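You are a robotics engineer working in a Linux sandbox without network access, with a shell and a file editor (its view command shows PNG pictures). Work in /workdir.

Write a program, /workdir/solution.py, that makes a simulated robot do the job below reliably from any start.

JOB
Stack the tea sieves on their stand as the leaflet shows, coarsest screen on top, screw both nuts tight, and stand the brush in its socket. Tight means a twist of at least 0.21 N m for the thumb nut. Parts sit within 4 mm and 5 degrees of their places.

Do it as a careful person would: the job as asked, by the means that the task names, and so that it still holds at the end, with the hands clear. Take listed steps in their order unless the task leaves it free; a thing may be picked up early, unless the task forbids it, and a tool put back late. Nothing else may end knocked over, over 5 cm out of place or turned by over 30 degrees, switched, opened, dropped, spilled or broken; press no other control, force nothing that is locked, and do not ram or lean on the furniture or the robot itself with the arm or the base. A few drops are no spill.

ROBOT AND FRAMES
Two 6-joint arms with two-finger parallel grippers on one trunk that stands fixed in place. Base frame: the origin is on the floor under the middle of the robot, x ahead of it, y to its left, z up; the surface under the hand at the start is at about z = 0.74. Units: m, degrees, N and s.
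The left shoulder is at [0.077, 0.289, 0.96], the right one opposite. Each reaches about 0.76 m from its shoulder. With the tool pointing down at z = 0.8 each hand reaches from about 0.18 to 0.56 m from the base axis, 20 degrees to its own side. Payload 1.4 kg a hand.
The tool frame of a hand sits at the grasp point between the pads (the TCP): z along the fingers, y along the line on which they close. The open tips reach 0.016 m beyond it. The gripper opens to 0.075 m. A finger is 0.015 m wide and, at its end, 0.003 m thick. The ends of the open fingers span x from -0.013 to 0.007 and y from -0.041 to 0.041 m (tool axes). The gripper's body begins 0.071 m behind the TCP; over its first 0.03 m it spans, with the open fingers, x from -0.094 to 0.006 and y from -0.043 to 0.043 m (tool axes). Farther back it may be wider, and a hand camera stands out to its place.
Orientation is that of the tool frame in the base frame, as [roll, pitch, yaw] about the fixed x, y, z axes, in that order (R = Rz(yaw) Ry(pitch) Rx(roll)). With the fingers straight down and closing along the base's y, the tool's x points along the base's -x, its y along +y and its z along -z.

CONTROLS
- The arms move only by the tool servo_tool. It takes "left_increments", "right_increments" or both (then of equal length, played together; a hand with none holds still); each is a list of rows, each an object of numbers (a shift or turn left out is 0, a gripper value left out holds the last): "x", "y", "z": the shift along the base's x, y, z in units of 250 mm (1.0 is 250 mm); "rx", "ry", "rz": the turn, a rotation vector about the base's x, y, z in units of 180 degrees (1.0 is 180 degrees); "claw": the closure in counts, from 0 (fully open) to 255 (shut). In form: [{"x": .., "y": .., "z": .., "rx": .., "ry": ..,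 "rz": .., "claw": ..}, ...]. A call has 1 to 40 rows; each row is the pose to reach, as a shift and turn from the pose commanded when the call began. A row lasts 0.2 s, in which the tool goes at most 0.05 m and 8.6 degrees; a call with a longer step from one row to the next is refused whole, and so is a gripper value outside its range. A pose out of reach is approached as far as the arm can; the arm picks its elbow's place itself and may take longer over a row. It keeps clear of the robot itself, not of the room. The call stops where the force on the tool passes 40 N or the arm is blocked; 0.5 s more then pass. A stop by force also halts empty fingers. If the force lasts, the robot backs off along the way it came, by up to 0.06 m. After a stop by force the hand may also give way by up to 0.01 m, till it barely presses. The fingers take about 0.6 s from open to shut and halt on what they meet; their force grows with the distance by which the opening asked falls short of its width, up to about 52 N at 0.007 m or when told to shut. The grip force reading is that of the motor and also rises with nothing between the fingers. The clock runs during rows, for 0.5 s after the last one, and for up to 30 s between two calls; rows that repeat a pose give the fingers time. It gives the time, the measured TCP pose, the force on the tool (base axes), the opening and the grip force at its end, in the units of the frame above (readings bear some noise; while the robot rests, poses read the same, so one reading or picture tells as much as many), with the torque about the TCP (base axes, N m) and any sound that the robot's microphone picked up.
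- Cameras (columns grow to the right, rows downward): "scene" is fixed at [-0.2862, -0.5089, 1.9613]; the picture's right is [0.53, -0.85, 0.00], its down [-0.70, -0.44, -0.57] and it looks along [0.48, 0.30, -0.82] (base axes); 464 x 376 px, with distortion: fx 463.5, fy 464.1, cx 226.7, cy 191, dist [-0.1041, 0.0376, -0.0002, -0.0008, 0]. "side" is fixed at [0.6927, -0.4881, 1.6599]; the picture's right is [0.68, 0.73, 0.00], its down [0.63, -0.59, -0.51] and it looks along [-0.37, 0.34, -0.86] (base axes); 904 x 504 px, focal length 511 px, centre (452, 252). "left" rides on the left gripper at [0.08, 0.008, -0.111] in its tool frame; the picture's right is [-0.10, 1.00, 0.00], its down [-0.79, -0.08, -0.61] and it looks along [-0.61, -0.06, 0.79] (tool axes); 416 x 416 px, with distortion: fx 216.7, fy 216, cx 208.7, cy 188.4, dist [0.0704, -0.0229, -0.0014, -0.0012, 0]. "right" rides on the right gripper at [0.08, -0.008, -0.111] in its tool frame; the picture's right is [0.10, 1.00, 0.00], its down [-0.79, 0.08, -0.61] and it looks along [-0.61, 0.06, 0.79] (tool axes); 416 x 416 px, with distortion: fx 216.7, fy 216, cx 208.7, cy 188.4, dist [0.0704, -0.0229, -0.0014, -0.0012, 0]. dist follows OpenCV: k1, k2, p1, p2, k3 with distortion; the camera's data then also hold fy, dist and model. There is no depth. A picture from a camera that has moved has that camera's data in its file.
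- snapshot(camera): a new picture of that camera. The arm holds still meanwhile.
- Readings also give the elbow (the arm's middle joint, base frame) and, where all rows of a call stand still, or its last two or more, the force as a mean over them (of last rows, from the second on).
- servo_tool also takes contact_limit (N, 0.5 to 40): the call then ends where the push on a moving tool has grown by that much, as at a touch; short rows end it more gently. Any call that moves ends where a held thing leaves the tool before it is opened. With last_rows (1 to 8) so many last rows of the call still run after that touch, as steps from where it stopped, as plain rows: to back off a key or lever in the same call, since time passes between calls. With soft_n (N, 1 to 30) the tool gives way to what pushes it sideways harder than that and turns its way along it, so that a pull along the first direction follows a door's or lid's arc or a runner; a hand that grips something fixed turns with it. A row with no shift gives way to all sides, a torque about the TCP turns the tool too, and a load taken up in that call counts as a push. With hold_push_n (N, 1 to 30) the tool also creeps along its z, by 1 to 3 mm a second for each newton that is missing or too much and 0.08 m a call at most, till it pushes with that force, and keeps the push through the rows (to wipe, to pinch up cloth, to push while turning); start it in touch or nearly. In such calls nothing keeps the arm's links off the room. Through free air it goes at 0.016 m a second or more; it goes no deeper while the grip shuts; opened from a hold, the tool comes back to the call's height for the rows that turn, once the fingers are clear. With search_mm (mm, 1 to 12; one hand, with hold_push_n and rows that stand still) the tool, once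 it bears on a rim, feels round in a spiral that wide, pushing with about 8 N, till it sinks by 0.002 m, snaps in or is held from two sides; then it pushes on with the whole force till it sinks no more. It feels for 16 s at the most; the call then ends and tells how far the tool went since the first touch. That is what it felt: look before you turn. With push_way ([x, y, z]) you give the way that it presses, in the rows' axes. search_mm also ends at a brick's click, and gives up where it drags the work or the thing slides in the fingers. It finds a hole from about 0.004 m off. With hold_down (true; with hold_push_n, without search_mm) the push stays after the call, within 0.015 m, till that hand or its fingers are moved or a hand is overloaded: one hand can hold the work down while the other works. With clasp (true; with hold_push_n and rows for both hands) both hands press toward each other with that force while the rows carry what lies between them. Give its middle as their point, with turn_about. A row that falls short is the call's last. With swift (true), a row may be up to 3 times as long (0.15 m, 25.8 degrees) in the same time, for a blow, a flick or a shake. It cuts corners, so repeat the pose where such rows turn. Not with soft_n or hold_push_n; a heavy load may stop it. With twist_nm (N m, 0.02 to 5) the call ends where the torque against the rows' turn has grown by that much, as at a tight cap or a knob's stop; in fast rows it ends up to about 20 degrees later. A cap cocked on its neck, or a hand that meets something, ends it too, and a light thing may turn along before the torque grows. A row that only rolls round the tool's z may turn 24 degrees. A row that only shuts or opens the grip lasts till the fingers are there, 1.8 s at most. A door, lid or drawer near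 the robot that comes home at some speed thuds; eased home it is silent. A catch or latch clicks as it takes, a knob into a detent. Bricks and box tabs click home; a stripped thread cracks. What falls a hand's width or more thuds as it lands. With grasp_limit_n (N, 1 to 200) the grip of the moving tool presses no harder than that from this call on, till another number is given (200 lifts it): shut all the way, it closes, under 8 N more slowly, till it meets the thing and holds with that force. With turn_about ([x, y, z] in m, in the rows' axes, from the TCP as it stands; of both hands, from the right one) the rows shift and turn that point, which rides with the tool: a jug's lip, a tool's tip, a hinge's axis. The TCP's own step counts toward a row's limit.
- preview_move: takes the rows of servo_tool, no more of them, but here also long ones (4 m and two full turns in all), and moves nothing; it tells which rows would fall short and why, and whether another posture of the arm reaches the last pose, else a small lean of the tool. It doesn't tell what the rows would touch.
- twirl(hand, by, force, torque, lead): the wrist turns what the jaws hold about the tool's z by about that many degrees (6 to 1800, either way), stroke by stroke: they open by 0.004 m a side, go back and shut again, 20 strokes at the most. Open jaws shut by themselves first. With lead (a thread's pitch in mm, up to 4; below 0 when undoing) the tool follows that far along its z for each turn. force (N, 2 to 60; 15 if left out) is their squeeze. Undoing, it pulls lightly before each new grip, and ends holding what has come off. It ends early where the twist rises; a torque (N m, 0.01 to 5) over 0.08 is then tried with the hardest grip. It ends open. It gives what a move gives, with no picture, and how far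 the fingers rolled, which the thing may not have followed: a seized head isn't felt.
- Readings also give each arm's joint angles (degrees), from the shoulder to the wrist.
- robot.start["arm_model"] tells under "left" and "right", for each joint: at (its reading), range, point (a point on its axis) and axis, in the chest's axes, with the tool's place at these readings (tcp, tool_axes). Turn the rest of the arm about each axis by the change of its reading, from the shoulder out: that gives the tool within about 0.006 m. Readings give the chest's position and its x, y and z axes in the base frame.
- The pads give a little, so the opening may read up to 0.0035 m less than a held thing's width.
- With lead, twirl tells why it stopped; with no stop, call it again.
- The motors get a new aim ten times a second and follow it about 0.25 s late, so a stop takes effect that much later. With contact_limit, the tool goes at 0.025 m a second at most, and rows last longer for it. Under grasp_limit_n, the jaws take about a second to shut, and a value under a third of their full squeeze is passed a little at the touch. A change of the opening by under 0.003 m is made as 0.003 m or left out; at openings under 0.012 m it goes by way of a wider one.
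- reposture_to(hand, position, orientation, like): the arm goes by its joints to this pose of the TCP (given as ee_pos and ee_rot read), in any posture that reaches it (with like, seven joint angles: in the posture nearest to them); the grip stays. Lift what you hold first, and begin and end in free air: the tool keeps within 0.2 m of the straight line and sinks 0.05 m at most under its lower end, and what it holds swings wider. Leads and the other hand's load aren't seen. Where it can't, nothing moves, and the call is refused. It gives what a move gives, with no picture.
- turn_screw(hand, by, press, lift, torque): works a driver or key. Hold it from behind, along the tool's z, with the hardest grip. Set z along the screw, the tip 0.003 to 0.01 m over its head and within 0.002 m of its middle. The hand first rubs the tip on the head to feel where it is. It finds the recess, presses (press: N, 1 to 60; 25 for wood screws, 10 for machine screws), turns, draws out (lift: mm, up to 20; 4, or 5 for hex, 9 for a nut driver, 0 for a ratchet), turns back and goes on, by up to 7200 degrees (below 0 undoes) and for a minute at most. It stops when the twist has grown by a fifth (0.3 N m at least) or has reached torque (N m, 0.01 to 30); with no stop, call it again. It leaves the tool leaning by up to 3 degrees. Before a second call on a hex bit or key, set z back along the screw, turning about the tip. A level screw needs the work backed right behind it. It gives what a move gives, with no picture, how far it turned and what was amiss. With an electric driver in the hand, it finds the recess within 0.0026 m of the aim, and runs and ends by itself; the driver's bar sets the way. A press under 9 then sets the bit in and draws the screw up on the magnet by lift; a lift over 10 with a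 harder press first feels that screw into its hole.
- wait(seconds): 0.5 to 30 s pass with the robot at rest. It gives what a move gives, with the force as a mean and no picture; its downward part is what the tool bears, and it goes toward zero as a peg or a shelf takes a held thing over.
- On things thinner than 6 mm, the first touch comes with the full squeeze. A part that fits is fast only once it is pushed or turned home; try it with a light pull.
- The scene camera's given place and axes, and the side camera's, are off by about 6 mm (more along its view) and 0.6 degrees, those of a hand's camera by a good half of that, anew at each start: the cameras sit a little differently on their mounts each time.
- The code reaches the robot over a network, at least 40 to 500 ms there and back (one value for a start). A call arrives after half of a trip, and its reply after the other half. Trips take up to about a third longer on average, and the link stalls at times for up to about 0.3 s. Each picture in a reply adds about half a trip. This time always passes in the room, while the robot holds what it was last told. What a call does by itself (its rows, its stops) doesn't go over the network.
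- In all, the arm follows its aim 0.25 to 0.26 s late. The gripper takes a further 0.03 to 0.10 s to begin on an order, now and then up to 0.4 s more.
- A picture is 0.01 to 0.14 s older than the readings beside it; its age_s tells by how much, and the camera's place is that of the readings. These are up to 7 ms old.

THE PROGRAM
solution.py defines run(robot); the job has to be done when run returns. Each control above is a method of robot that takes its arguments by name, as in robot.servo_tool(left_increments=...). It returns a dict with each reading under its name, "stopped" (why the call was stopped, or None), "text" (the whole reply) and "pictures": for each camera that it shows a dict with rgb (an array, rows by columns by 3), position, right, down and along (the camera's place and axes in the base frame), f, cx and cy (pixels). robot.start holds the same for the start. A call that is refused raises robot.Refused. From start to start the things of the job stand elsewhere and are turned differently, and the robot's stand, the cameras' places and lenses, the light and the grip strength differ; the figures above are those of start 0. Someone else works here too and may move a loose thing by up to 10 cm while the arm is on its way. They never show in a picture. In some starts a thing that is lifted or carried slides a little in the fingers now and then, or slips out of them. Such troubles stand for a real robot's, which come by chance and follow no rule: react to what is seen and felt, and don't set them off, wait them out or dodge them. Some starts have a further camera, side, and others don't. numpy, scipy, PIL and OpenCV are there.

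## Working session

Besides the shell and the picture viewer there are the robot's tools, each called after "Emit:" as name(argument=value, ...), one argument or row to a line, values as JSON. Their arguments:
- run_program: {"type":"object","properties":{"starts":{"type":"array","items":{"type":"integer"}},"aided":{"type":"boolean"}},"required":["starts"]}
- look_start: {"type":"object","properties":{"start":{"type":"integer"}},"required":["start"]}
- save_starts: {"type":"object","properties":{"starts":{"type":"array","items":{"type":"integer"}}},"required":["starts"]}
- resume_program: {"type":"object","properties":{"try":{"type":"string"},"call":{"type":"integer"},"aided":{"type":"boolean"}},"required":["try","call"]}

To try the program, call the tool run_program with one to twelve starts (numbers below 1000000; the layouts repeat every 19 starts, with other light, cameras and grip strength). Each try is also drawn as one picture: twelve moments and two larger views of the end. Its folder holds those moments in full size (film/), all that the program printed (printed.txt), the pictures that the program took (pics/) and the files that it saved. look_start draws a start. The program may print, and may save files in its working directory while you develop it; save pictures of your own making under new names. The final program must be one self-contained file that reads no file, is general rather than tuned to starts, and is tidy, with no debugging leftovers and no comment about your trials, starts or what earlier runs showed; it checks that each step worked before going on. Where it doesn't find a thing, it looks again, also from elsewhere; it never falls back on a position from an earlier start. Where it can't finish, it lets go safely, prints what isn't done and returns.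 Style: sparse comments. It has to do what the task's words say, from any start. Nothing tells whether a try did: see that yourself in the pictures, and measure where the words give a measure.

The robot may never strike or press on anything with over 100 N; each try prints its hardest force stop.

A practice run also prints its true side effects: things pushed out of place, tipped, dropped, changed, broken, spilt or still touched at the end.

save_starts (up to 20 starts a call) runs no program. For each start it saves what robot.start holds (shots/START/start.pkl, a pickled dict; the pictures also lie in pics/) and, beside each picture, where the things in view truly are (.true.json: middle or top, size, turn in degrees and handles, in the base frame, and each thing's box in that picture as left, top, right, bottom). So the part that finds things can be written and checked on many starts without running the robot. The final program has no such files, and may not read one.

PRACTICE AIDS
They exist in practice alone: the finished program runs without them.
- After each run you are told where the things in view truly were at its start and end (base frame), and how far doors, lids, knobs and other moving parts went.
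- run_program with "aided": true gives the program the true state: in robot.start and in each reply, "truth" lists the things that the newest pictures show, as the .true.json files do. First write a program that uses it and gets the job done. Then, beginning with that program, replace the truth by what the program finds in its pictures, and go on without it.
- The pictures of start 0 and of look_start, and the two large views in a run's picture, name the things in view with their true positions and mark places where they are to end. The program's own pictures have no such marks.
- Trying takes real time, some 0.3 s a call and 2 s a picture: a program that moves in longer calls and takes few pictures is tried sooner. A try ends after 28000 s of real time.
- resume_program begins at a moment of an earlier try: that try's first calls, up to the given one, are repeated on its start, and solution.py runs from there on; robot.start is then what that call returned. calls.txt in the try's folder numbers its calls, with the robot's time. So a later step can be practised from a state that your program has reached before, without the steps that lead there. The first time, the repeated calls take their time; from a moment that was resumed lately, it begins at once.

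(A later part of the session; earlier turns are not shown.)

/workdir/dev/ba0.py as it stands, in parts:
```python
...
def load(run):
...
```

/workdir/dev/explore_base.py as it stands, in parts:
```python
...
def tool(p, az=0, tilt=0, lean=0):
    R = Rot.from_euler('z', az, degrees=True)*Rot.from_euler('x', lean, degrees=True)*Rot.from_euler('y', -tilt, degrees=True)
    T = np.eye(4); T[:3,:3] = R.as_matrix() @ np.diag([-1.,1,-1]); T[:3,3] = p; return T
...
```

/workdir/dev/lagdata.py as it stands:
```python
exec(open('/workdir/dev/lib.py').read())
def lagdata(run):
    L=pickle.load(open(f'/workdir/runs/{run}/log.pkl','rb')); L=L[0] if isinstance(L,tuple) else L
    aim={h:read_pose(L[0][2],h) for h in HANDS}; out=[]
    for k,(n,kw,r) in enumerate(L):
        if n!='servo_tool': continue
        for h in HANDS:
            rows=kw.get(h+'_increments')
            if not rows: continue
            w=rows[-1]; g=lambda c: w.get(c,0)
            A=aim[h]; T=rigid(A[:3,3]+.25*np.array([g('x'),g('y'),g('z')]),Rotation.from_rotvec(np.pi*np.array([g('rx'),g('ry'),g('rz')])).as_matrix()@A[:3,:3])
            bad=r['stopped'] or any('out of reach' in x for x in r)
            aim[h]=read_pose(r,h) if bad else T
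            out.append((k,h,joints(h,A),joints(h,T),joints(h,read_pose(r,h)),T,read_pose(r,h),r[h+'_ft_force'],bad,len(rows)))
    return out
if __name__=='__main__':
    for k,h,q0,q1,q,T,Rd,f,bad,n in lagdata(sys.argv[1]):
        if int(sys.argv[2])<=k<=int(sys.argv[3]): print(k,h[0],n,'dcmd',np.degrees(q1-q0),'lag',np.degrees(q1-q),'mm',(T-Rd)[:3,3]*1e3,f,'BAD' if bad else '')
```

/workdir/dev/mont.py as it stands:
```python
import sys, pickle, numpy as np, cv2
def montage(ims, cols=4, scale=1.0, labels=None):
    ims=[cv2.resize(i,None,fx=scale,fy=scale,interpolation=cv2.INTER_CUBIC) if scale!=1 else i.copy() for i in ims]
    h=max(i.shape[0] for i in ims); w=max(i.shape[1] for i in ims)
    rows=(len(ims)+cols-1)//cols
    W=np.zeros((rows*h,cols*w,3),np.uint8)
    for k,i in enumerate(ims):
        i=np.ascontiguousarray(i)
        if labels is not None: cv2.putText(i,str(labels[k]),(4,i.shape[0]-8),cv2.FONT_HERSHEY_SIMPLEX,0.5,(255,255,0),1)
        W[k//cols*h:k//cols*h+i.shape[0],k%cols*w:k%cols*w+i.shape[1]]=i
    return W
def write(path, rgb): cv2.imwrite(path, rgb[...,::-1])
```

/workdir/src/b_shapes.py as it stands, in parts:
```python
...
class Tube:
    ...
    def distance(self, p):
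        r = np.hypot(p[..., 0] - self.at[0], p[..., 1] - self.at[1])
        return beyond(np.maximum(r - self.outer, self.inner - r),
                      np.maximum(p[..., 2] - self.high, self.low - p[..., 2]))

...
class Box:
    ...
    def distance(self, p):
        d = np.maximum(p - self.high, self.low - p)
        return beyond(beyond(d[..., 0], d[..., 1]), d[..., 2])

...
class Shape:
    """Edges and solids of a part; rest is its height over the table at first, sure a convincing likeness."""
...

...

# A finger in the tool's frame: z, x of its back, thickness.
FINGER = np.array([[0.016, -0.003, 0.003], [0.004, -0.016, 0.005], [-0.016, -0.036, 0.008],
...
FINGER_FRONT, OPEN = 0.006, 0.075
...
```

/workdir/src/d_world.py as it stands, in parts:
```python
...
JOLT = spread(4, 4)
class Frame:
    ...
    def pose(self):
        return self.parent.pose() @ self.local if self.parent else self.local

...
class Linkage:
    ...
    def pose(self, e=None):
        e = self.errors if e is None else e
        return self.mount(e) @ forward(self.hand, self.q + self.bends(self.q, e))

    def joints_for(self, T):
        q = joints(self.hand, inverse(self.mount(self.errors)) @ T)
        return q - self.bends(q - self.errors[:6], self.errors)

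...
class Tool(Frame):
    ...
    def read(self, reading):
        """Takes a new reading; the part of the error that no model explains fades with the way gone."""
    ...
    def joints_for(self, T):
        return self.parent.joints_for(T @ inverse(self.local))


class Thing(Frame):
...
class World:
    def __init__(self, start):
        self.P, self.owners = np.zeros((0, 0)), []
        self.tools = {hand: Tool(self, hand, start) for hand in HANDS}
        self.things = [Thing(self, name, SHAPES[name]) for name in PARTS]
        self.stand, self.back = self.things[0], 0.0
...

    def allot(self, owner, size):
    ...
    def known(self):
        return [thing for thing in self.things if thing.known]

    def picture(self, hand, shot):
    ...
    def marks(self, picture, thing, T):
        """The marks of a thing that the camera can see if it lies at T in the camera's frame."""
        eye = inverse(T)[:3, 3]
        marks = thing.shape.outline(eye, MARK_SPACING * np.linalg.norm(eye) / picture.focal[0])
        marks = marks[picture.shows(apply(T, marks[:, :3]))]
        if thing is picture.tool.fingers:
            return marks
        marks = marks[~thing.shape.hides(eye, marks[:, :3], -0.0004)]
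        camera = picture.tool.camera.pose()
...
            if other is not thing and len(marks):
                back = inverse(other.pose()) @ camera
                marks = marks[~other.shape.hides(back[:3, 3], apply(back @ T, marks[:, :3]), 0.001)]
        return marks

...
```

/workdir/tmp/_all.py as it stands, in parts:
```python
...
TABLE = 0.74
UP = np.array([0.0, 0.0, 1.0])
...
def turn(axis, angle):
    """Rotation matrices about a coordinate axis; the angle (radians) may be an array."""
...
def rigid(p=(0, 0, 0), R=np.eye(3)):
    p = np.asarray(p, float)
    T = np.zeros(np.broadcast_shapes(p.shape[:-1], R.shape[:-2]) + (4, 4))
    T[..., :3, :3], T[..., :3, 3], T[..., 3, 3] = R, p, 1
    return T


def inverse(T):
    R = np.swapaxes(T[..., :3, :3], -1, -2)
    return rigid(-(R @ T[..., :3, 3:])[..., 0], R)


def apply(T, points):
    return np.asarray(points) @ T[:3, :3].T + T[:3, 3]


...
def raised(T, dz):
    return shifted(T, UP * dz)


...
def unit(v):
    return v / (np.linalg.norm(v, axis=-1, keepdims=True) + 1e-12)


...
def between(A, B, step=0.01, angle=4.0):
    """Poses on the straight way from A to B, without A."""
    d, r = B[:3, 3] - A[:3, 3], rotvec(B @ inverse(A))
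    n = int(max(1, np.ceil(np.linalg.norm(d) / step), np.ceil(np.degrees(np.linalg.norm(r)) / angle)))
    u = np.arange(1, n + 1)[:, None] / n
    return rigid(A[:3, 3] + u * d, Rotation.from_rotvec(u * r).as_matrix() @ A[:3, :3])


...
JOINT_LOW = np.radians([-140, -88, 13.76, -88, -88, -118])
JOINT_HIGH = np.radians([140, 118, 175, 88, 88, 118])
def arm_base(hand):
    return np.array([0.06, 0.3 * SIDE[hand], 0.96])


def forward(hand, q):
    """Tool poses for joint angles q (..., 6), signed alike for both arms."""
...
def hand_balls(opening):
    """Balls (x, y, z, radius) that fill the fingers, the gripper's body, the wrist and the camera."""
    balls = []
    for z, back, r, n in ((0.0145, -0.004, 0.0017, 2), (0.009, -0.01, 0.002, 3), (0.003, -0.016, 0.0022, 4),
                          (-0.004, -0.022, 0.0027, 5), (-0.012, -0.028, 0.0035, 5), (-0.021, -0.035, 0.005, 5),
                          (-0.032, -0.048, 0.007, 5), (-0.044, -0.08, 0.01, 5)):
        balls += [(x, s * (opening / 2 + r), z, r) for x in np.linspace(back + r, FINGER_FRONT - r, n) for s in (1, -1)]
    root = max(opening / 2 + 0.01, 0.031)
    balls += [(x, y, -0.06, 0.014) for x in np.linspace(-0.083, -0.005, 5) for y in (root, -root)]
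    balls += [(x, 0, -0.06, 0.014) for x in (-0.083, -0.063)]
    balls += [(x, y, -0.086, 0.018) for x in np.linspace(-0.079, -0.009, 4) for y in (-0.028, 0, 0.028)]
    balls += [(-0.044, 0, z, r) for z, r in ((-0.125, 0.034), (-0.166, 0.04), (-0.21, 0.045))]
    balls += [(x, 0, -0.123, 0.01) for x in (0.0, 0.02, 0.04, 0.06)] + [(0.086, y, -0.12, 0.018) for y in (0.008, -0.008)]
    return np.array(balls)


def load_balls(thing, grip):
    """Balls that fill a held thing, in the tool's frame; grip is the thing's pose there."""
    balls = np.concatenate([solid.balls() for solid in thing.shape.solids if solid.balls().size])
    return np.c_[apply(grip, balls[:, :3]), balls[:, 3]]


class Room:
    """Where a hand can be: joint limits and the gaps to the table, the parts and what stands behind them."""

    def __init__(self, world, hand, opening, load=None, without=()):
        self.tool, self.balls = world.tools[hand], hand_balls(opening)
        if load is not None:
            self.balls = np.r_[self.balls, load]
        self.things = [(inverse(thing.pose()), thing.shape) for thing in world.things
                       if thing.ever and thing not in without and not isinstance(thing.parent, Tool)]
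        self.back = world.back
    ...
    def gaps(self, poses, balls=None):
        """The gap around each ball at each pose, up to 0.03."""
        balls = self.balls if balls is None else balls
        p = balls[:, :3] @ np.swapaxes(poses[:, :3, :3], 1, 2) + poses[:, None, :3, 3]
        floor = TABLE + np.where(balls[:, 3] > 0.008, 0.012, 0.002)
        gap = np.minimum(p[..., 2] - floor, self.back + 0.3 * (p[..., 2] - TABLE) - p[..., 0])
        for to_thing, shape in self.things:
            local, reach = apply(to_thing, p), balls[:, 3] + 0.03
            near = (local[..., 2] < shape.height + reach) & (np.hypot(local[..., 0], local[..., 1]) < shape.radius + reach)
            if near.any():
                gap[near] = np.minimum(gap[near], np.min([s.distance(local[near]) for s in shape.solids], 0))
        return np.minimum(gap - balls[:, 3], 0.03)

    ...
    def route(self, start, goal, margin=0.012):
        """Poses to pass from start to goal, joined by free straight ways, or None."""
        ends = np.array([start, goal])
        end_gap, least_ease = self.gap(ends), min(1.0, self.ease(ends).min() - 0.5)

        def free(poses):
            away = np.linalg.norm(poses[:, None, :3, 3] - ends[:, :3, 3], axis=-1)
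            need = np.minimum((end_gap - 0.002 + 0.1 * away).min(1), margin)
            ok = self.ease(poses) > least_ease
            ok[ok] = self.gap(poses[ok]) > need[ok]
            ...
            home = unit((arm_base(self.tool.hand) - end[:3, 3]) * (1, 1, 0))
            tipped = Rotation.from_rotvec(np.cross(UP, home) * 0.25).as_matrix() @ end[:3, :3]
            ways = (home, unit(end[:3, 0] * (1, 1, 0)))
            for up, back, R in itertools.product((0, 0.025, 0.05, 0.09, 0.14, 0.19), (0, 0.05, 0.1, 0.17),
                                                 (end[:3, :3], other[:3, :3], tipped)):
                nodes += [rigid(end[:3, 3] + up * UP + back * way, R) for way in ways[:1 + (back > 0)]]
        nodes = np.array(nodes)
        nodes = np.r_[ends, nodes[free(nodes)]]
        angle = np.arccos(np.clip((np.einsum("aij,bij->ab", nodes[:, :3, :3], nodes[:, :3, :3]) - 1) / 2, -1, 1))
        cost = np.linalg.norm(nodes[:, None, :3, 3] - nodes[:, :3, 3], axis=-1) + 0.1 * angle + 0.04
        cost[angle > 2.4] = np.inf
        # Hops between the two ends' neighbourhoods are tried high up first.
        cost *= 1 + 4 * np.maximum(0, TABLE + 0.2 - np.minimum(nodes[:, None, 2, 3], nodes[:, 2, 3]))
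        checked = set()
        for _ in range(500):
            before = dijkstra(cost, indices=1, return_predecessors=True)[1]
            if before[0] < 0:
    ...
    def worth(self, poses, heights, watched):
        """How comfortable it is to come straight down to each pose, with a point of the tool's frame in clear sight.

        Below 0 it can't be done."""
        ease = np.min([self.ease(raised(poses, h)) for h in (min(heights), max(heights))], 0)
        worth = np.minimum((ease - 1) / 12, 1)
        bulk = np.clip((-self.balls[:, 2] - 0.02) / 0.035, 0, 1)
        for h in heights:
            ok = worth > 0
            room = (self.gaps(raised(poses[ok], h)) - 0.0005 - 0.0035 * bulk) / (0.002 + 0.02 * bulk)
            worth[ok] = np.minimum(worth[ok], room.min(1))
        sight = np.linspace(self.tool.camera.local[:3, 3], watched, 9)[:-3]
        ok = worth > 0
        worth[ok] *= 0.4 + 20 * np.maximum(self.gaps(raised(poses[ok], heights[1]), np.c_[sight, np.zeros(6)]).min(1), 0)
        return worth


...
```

```bash
cd /workdir
python3 - <<'E'
import re
p='/workdir/src/b_shapes.py'; s=open(p).read()
s=s.replace('''# A finger in the tool's frame''','''PLINTH = Box((-0.07, -0.44, 0.8), (0.165, 0.44, 0.86))

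# A finger in the tool's frame''')
open(p,'w').write(s)
p='/workdir/src/d_world.py'; s=open(p).read()
s=s.replace('''        camera = picture.tool.camera.pose()
        for other in self.known():
            if other is not thing and len(marks):''','''        camera = picture.tool.camera.pose()
        for other in self.known() + [self.plinth]:
            if other is not thing and len(marks):''')
s=s.replace('''        self.stand, self.back = self.things[0], 0.0
''','''        self.stand, self.back = self.things[0], 0.0
        self.plinth = Thing(self, "plinth", Shape(0.5, 0.86, [], [PLINTH]))
''')
open(p,'w').write(s)
E
cat > src/e_plan.py <<'E'


# ---------------------------------------------------------------- room for the hands

def hand_balls(opening):
    """Balls (x, y, z, radius) that fill the fingers, the gripper's body, the wrist and the camera."""
    balls = []
    for z, back, r, n in ((0.0145, -0.004, 0.0017, 2), (0.009, -0.01, 0.002, 3), (0.003, -0.016, 0.0022, 4),
                          (-0.004, -0.022, 0.0027, 5), (-0.012, -0.028, 0.0035, 5), (-0.021, -0.035, 0.005, 5),
                          (-0.032, -0.048, 0.007, 5), (-0.044, -0.08, 0.01, 5)):
        balls += [(x, s * (opening / 2 + r), z, r) for x in np.linspace(back + r, FINGER_FRONT - r, n) for s in (1, -1)]
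    root = max(opening / 2 + 0.01, 0.031)
    balls += [(x, y, -0.06, 0.014) for x in np.linspace(-0.083, -0.005, 5) for y in (root, -root)]
    balls += [(x, 0, -0.06, 0.014) for x in (-0.083, -0.063)]
    balls += [(x, y, -0.086, 0.018) for x in np.linspace(-0.079, -0.009, 4) for y in (-0.028, 0, 0.028)]
    balls += [(-0.044, 0, z, r) for z, r in ((-0.125, 0.034), (-0.166, 0.04), (-0.21, 0.045))]
    balls += [(x, 0, -0.123, 0.01) for x in (0.0, 0.02, 0.04, 0.06)]
    balls += [(0.086, y, -0.12, 0.016) for y in (0.008, -0.008)]
    return np.array(balls)


def load_balls(thing, grip):
    """Balls that fill a held thing, in the tool's frame; grip is the thing's pose there."""
    balls = np.concatenate([solid.balls() for solid in thing.shape.solids if solid.balls().size])
    return np.c_[apply(grip, balls[:, :3]), balls[:, 3]]


def placed(poses, balls):
    return balls[:, :3] @ np.swapaxes(poses[:, :3, :3], 1, 2) + poses[:, None, :3, 3]


class Room:
    """Where a hand can be: joint limits and the gaps to the table, the parts and what stands behind them."""

    def __init__(self, world, hand, opening, load=None, without=()):
        self.tool, self.balls = world.tools[hand], hand_balls(opening)
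        self.bulky = self.balls[self.balls[:, 3] > 0.008]
        if load is not None:
            self.balls = np.r_[self.balls, load]
        self.things = [(inverse(thing.pose()), thing.shape) for thing in world.things
                       if thing.ever and thing not in without and not isinstance(thing.parent, Tool)]
        self.back = world.back

    def ease(self, poses):
        """Degrees to the nearest joint limit, or millimetres to where the arm thinks that it meets its plinth."""
        q = self.tool.joints_for(poses)
        margins = np.degrees(np.minimum(q - JOINT_LOW, JOINT_HIGH - q))
        margins[:, 2] *= np.minimum(np.abs(margins[:, 2]) / 50, 1)
        ease = margins.min(1)
        near = (ease > -5) & (poses[:, 0, 3] < 0.35)
        gap = PLINTH.distance(placed(forward(self.tool.hand, q[near]), self.bulky)) - self.bulky[:, 3]
        ease[near] = np.minimum(ease[near], 1000 * gap.min(1))
        return ease

    def gaps(self, poses, balls=None):
        """The gap around each ball at each pose, up to 0.03."""
        balls = self.balls if balls is None else balls
        p = placed(poses, balls)
        floor = TABLE + np.where(balls[:, 3] > 0.008, 0.012, 0.002)
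        gap = np.minimum(p[..., 2] - floor, self.back + 0.3 * (p[..., 2] - TABLE) - p[..., 0])
        near = p[..., 0] < 0.24
        gap[near] = np.minimum(gap[near], PLINTH.distance(p[near]) + 0.004)
        for to_thing, shape in self.things:
            local, reach = apply(to_thing, p), balls[:, 3] + 0.03
            near = (local[..., 2] < shape.height + reach) & (np.hypot(local[..., 0], local[..., 1]) < shape.radius + reach)
            if near.any():
                gap[near] = np.minimum(gap[near], np.min([s.distance(local[near]) for s in shape.solids], 0))
        return np.minimum(gap - balls[:, 3], 0.03)

    def gap(self, poses):
        return self.gaps(poses).min(1)

    def route(self, start, goal, margin=0.015):
        """Poses to pass from start to goal, joined by free straight ways, or None."""
        ends = np.array([start, goal])
        end_gap, least_ease = self.gap(ends), min(1.0, self.ease(ends).min() - 0.5)

        def free(poses):
            away = np.linalg.norm(poses[:, None, :3, 3] - ends[:, :3, 3], axis=-1)
            need = np.minimum((end_gap - 0.002 + 0.08 * np.maximum(away - 0.03, 0)).min(1), margin)
            ok = self.ease(poses) > least_ease
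            ok[ok] = self.gap(poses[ok]) > need[ok]
            return ok

        def joined(A, B):
            way = between(A, B, 0.008)
            return free(way[::-5]).all() and free(way).all()

        if joined(start, goal):
            return [goal]
        nodes = []
        for end, other in (ends, ends[::-1]):
            home = unit((arm_base(self.tool.hand) - end[:3, 3]) * (1, 1, 0))
            tipped = Rotation.from_rotvec(np.cross(UP, home) * 0.25).as_matrix() @ end[:3, :3]
            shifts = [np.zeros(3)] + [turn(2, a) @ home * d for a in np.radians([0, 30, -30, 60, -60, 95, -95])
                                      for d in (0.06, 0.13)]
            for up, shift, R in itertools.product((0, 0.02, 0.05, 0.09, 0.14, 0.19), shifts,
                                                  (end[:3, :3], other[:3, :3], tipped)):
                nodes.append(rigid(end[:3, 3] + up * UP + shift, R))
        nodes = np.array(nodes)
        nodes = np.r_[ends, nodes[free(nodes)]]
        angle = np.arccos(np.clip((np.einsum("aij,bij->ab", nodes[:, :3, :3], nodes[:, :3, :3]) - 1) / 2, -1, 1))
        length = np.linalg.norm(nodes[:, None, :3, 3] - nodes[:, :3, 3], axis=-1) + 0.1 * angle
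        cramped = 1 + 60 * (0.03 - self.gap(nodes))
        cost = np.where(angle < 2.4, length * (cramped[:, None] + cramped) / 2 + 0.04, np.inf)
        checked = set()
        for _ in range(400):
            before = dijkstra(cost, indices=1, return_predecessors=True)[1]
            if before[0] < 0:
                return None
            path = [0]
            while path[-1] != 1:
                path.append(before[path[-1]])
            for a, b in zip(path, path[1:]):
                if (a, b) not in checked:
                    if not joined(nodes[a], nodes[b]):
                        # Ways much like a blocked one are tried later.
                        alike = np.exp(-(length[a][:, None] + length[b]) / 0.06)
                        cost += 0.1 * (alike + alike.T)
                        cost[a, b] = cost[b, a] = np.inf
                        break
                    checked.add((a, b))
            else:
                return list(nodes[path[1:]])
        return None

    def worth(self, poses, heights, watched):
        """How comfortable it is to come straight down to each pose, with a point of the tool's frame in clear sight.

        Below 0 it can't be done."""
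        ease = np.min([self.ease(raised(poses, h)) for h in (min(heights), max(heights))], 0)
        worth = np.minimum((ease - 1) / 12, 1)
        bulk = np.clip((-self.balls[:, 2] - 0.02) / 0.035, 0, 1)
        for h in heights:
            ok = worth > 0
            room = (self.gaps(raised(poses[ok], h)) - 0.0005 - 0.0035 * bulk) / (0.002 + 0.02 * bulk)
            worth[ok] = np.minimum(worth[ok], room.min(1))
        sight = np.linspace(self.tool.camera.local[:3, 3], watched, 9)[:-3]
        ok = worth > 0
        worth[ok] *= 0.4 + 20 * np.maximum(self.gaps(raised(poses[ok], heights[1]), np.c_[sight, np.zeros(6)]).min(1), 0)
        return worth
E
python3 - <<'E'
import pickle
L,M=pickle.load(open('/workdir/runs/007_start0/log.pkl','rb')); print(L[-1][2]['t'], sum(e[0]=='snapshot' for e in L)); print(L[-1][2]['text'][:1500]); print([k for k in L[-1][2]])
print(L[-1][2]['truth'][0])
E
```

```text
Traceback (most recent call last):
  File "<stdin>", line 2, in <module>
KeyError: 't'
```

```bash
cd /workdir; python3 - <<'E'
import pickle
L,M=pickle.load(open('/workdir/runs/007_start0/log.pkl','rb')); print(L[-2][2]['t'], sum(e[0]=='snapshot' for e in L)); print(L[-2][2]['text'][:1500]); print([k for k in L[-2][2]]); print([k for k in L[-1][2]])
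print(L[-1][2]['truth'][0])
E
tail -5 runs/007_start0/calls.txt; ls runs/007_start0; du -sh runs; df -h . | tail -1
```

```text
105.3 16
t: 105.3
left_ee_pos: [0.4069, 0.1824, 0.8069]
left_ee_rot: [-176.1, 24.3, 143.3]
left_ft_force: [0.0, -0.4, -2.7]
left_wrist_torque: [-0.06, 0.03, 0.0]
left_grip_width: 0.0046
left_grasp_force: 31.0
left_joint angles: [15.5, 22.3, 0.0, 120.5, 15.6, 77.7, -19.7]
left_elbow: [0.176, 0.2679, 1.2039]
right_ee_pos: [0.2733, -0.4202, 0.9996]
right_ee_rot: [179.2, 9.4, -167.8]
right_ft_force: [0.3, -0.6, 0.4]
right_wrist_torque: [-0.04, 0.02, -0.02]
right_grip_width: 0.075
right_grasp_force: 0.1
right_joint angles: [-27.4, -4.6, 0.0, 103.5, 74.3, 83.4, -39.2]
right_elbow: [0.0589, -0.2991, 1.2231]
left joints allow a turn about the tool's z of: [100.0, -140.0]
chest position: [-0.0, -0.0001, 0.9601]
chest axes: [[1.0, 0.0, 0.0], [0.0, 1.0, 0.0], [0.0, 0.0, 1.0]]
['stopped', 'text', 't', 'left_ee_pos', 'left_ee_rot', 'left_ft_force', 'left_wrist_torque', 'left_grip_width', 'left_grasp_force', 'left_joint angles', 'left_elbow', 'right_ee_pos', 'right_ee_rot', 'right_ft_force', 'right_wrist_torque', 'right_grip_width', 'right_grasp_force', 'right_joint angles', 'right_elbow', "left joints allow a turn about the tool's z of", 'chest position', 'chest axes', 'truth', 'pictures']
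['stopped', 'text', 'taken', 'truth', 'pictures']
{'name': 'sieve stand', 'centre': [0.464, 0.011, 0.825], 'size': [0.2, 0.13, 0.17], 'yaw': -92.0, 'tilt': 0, 'foot_top_z': [0.74, 0.91]}
51 98.6 s snapshot
52 100.8 s servo_tool
53 103.2 s servo_tool
54 105.3 s servo_tool
55 105.5 s snapshot
calls.txt
film
film.png
log.pkl
pics
printed.txt
solution.py
288M	runs
/dev/vda        252G  2.0G   80G   3% /
```

```bash
cd /workdir; export OMP_NUM_THREADS=1; V=1 N=4 RAW=1 python3 dev/rp.py 007_start12 22 48 2 2>&1 | tail -14
```

```text
mark 22
bar 3.75 left [-0.036  0.     0.012 22.   ]
 @ 24 stand:0.89/0.33/2/214 coarse screen:0.93/0.49/1/67 bar:0.85/0.37/2/184 nut:0.97/0.50/0/31 nut:1.00/0.54/6/45
 @ 28 stand:0.81/0.33/1/189 coarse screen:0.88/0.47/1/68 bar:0.83/0.34/0/200 nut:0.96/0.48/1/26 nut:1.00/0.51/3/50
  at grasp [-0.4  0.7 -1.4] True
 @ 34 stand:0.83/0.32/3/235 medium screen:1.00/0.59/1/12 coarse screen:0.90/0.42/0/21 bar:0.80/0.28/5/157 nut:0.95/0.52/0/39 nut:1.00/0.53/0/47
  held 0.0376 28.8 True 0.8 [-2.   1.2  0.8] 1.3
  place az 270 1.46
 @ 37 stand:0.78/0.33/0/83 coarse screen:0.90/0.53/1/48 bar:0.29/0.16/0/155! nut:1.00/0.50/1/27 brush in holder:0.85/0.27/0/28
   over [-1.1  2.1 41.6] tilt 0.4 q 0.29 0.78 [-2.3, 0.5, -1.6] ([0.461, 0.048, 0.934], -92.0, 1)
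 @ 42 stand:0.85/0.31/0/98 coarse screen:0.89/0.54/1/44 bar:0.40/0.18/0/155! nut:1.00/0.51/1/27 brush in holder:0.79/0.25/1/30
   near [-0.9  0.4 24.1] tilt 0.3 q 0.4 0.85 [0.2, 0.2, -2.1] ([0.459, 0.048, 0.916], -92.0, 0)
 @ 47 stand:0.77/0.36/1/123 coarse screen:0.98/0.53/0/47 bar:0.34/0.17/1/155! nut:1.00/0.51/0/24 brush in holder:0.81/0.26/0/30
   down [ 0.6  2.5 22.7] tilt 2.2 q 0.34 0.77 [2.1, -1.1, 10.0] ([0.461, 0.047, 0.915], -92.0, 2)
```

View /workdir/tmp/a.png

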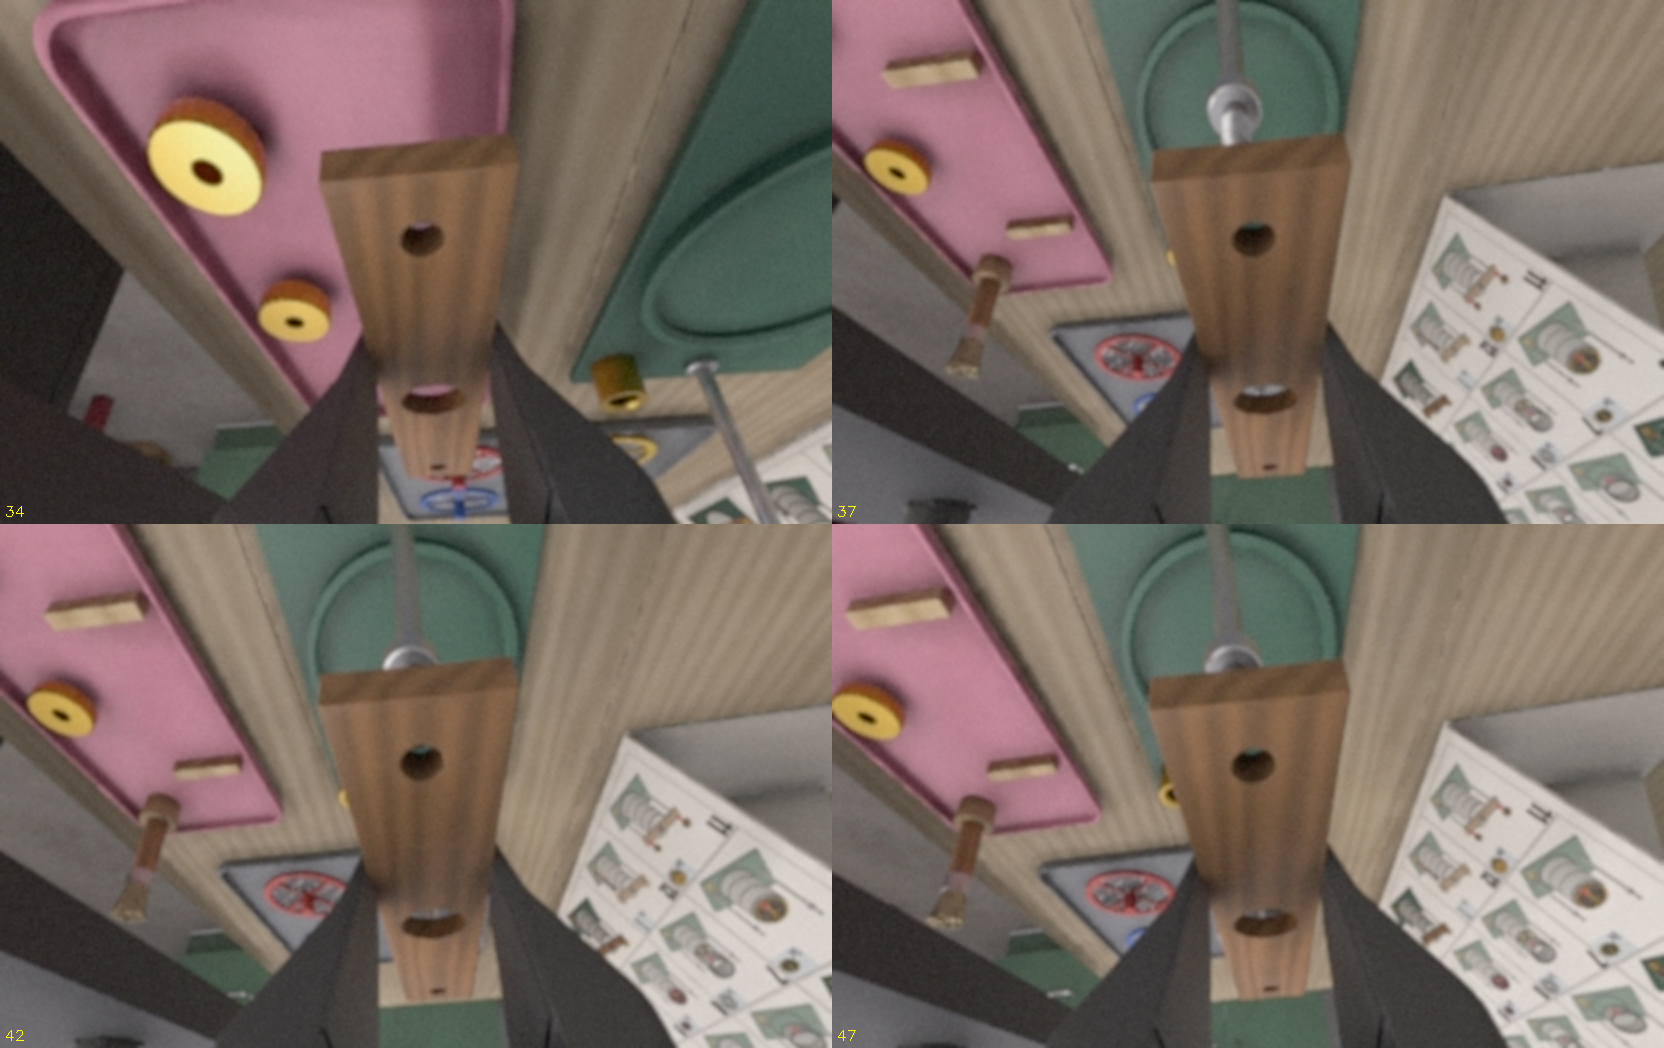

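```bash
cd /workdir; cat > tmp/x.py <<'E'
import sys
sys.argv=['x']; __name__='x'
exec(open('/workdir/dev/lagdata.py').read())
# sag model: lag = -w * dz/dq / k + friction*sign
rows=lagdata('007_start0'); X=[];Y=[]
for k,h,q0,q1,q,T,Rd,f,bad,n in rows:
    if 25<=k<=41 or k==54:
        c=rigid((0,.049,.015)) if True else None
        z=lambda q,s:(forward(h,q)@rigid((0,s*.049,.015)))[...,2,3]
        J=(z(q+1e-4*np.eye(6),1)-z(q,1))/1e-4
        print(k,J,np.degrees(q1-q),np.sign(np.round(np.degrees(q1-q0)/2)))
E
python3 tmp/x.py
```

```text
25 [ 0.   -0.36 -0.25 -0.06 -0.05  0.02] [ 0.01 -0.99 -0.47 -0.42 -0.12  0.06] [ 0. -1. -1.  1.  0.  0.]
27 [ 0.   -0.36 -0.27 -0.05 -0.05  0.02] [ 0.11 -0.55 -0.79 -0.19 -0.25  0.09] [ 0. -1. -1.  1.  0.  0.]
28 [ 0.   -0.37 -0.24 -0.01 -0.06  0.02] [-0.08  0.07 -0.85  0.36 -1.15 -0.21] [-1.  1. -1.  1. -1. -1.]
29 [ 0.   -0.42 -0.25 -0.01 -0.06  0.02] [-0.12  0.3  -1.23  0.37 -1.07 -0.19] [-1.  1. -1.  1.  0. -1.]
30 [ 0.   -0.47 -0.31 -0.07 -0.03  0.02] [ 0.09 -0.84 -0.62 -0.49 -0.12  0.42] [ 1. -1.  1. -1.  1.  1.]
31 [ 0.   -0.47 -0.29 -0.07 -0.03  0.02] [ 0.15 -0.29 -0.5  -0.83  0.04  0.51] [ 0.  1.  1. -1.  0.  0.]
33 [ 0.   -0.47 -0.29 -0.07 -0.03  0.02] [ 0.08 -0.05 -0.67 -0.7   0.05  0.02] [ 0.  1.  0. -1.  0.  0.]
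34 [ 0.   -0.47 -0.29 -0.08 -0.03  0.02] [ 0.16 -0.25 -0.7  -0.95  0.1   0.07] [0. 0. 0. 0. 0. 0.]
35 [ 0.   -0.47 -0.29 -0.08 -0.03  0.02] [ 0.2  -0.45 -0.67 -1.05  0.1   0.12] [0. 0. 0. 0. 0. 0.]
36 [ 0.   -0.47 -0.29 -0.08 -0.03  0.02] [ 0.27 -0.63 -0.63 -1.05  0.19  0.21] [0. 0. 0. 0. 0. 0.]
38 [ 0.   -0.48 -0.29 -0.08 -0.02  0.02] [ 0.18 -0.89 -0.44 -0.87 -0.04  0.08] [0. 0. 0. 0. 0. 0.]
39 [ 0.   -0.47 -0.29 -0.08 -0.02  0.02] [ 0.26 -0.82 -0.65 -0.61 -0.14 -0.09] [0. 0. 0. 0. 0. 0.]
40 [ 0.   -0.47 -0.29 -0.08 -0.02  0.02] [ 0.15 -0.73 -0.99 -0.2  -0.16  0.12] [0. 0. 0. 0. 0. 0.]
41 [ 0.   -0.48 -0.29 -0.08 -0.02  0.02] [ 0.1  -0.22 -0.32 -1.13 -0.21  0.31] [ 0.  1.  0. -1.  0.  0.]
54 [ 0.   -0.37 -0.27 -0.07 -0.02  0.02] [-0.04 -0.84 -0.84 -0.23 -0.05 -0.07] [ 0. -1. -1.  1.  0.  0.]
```

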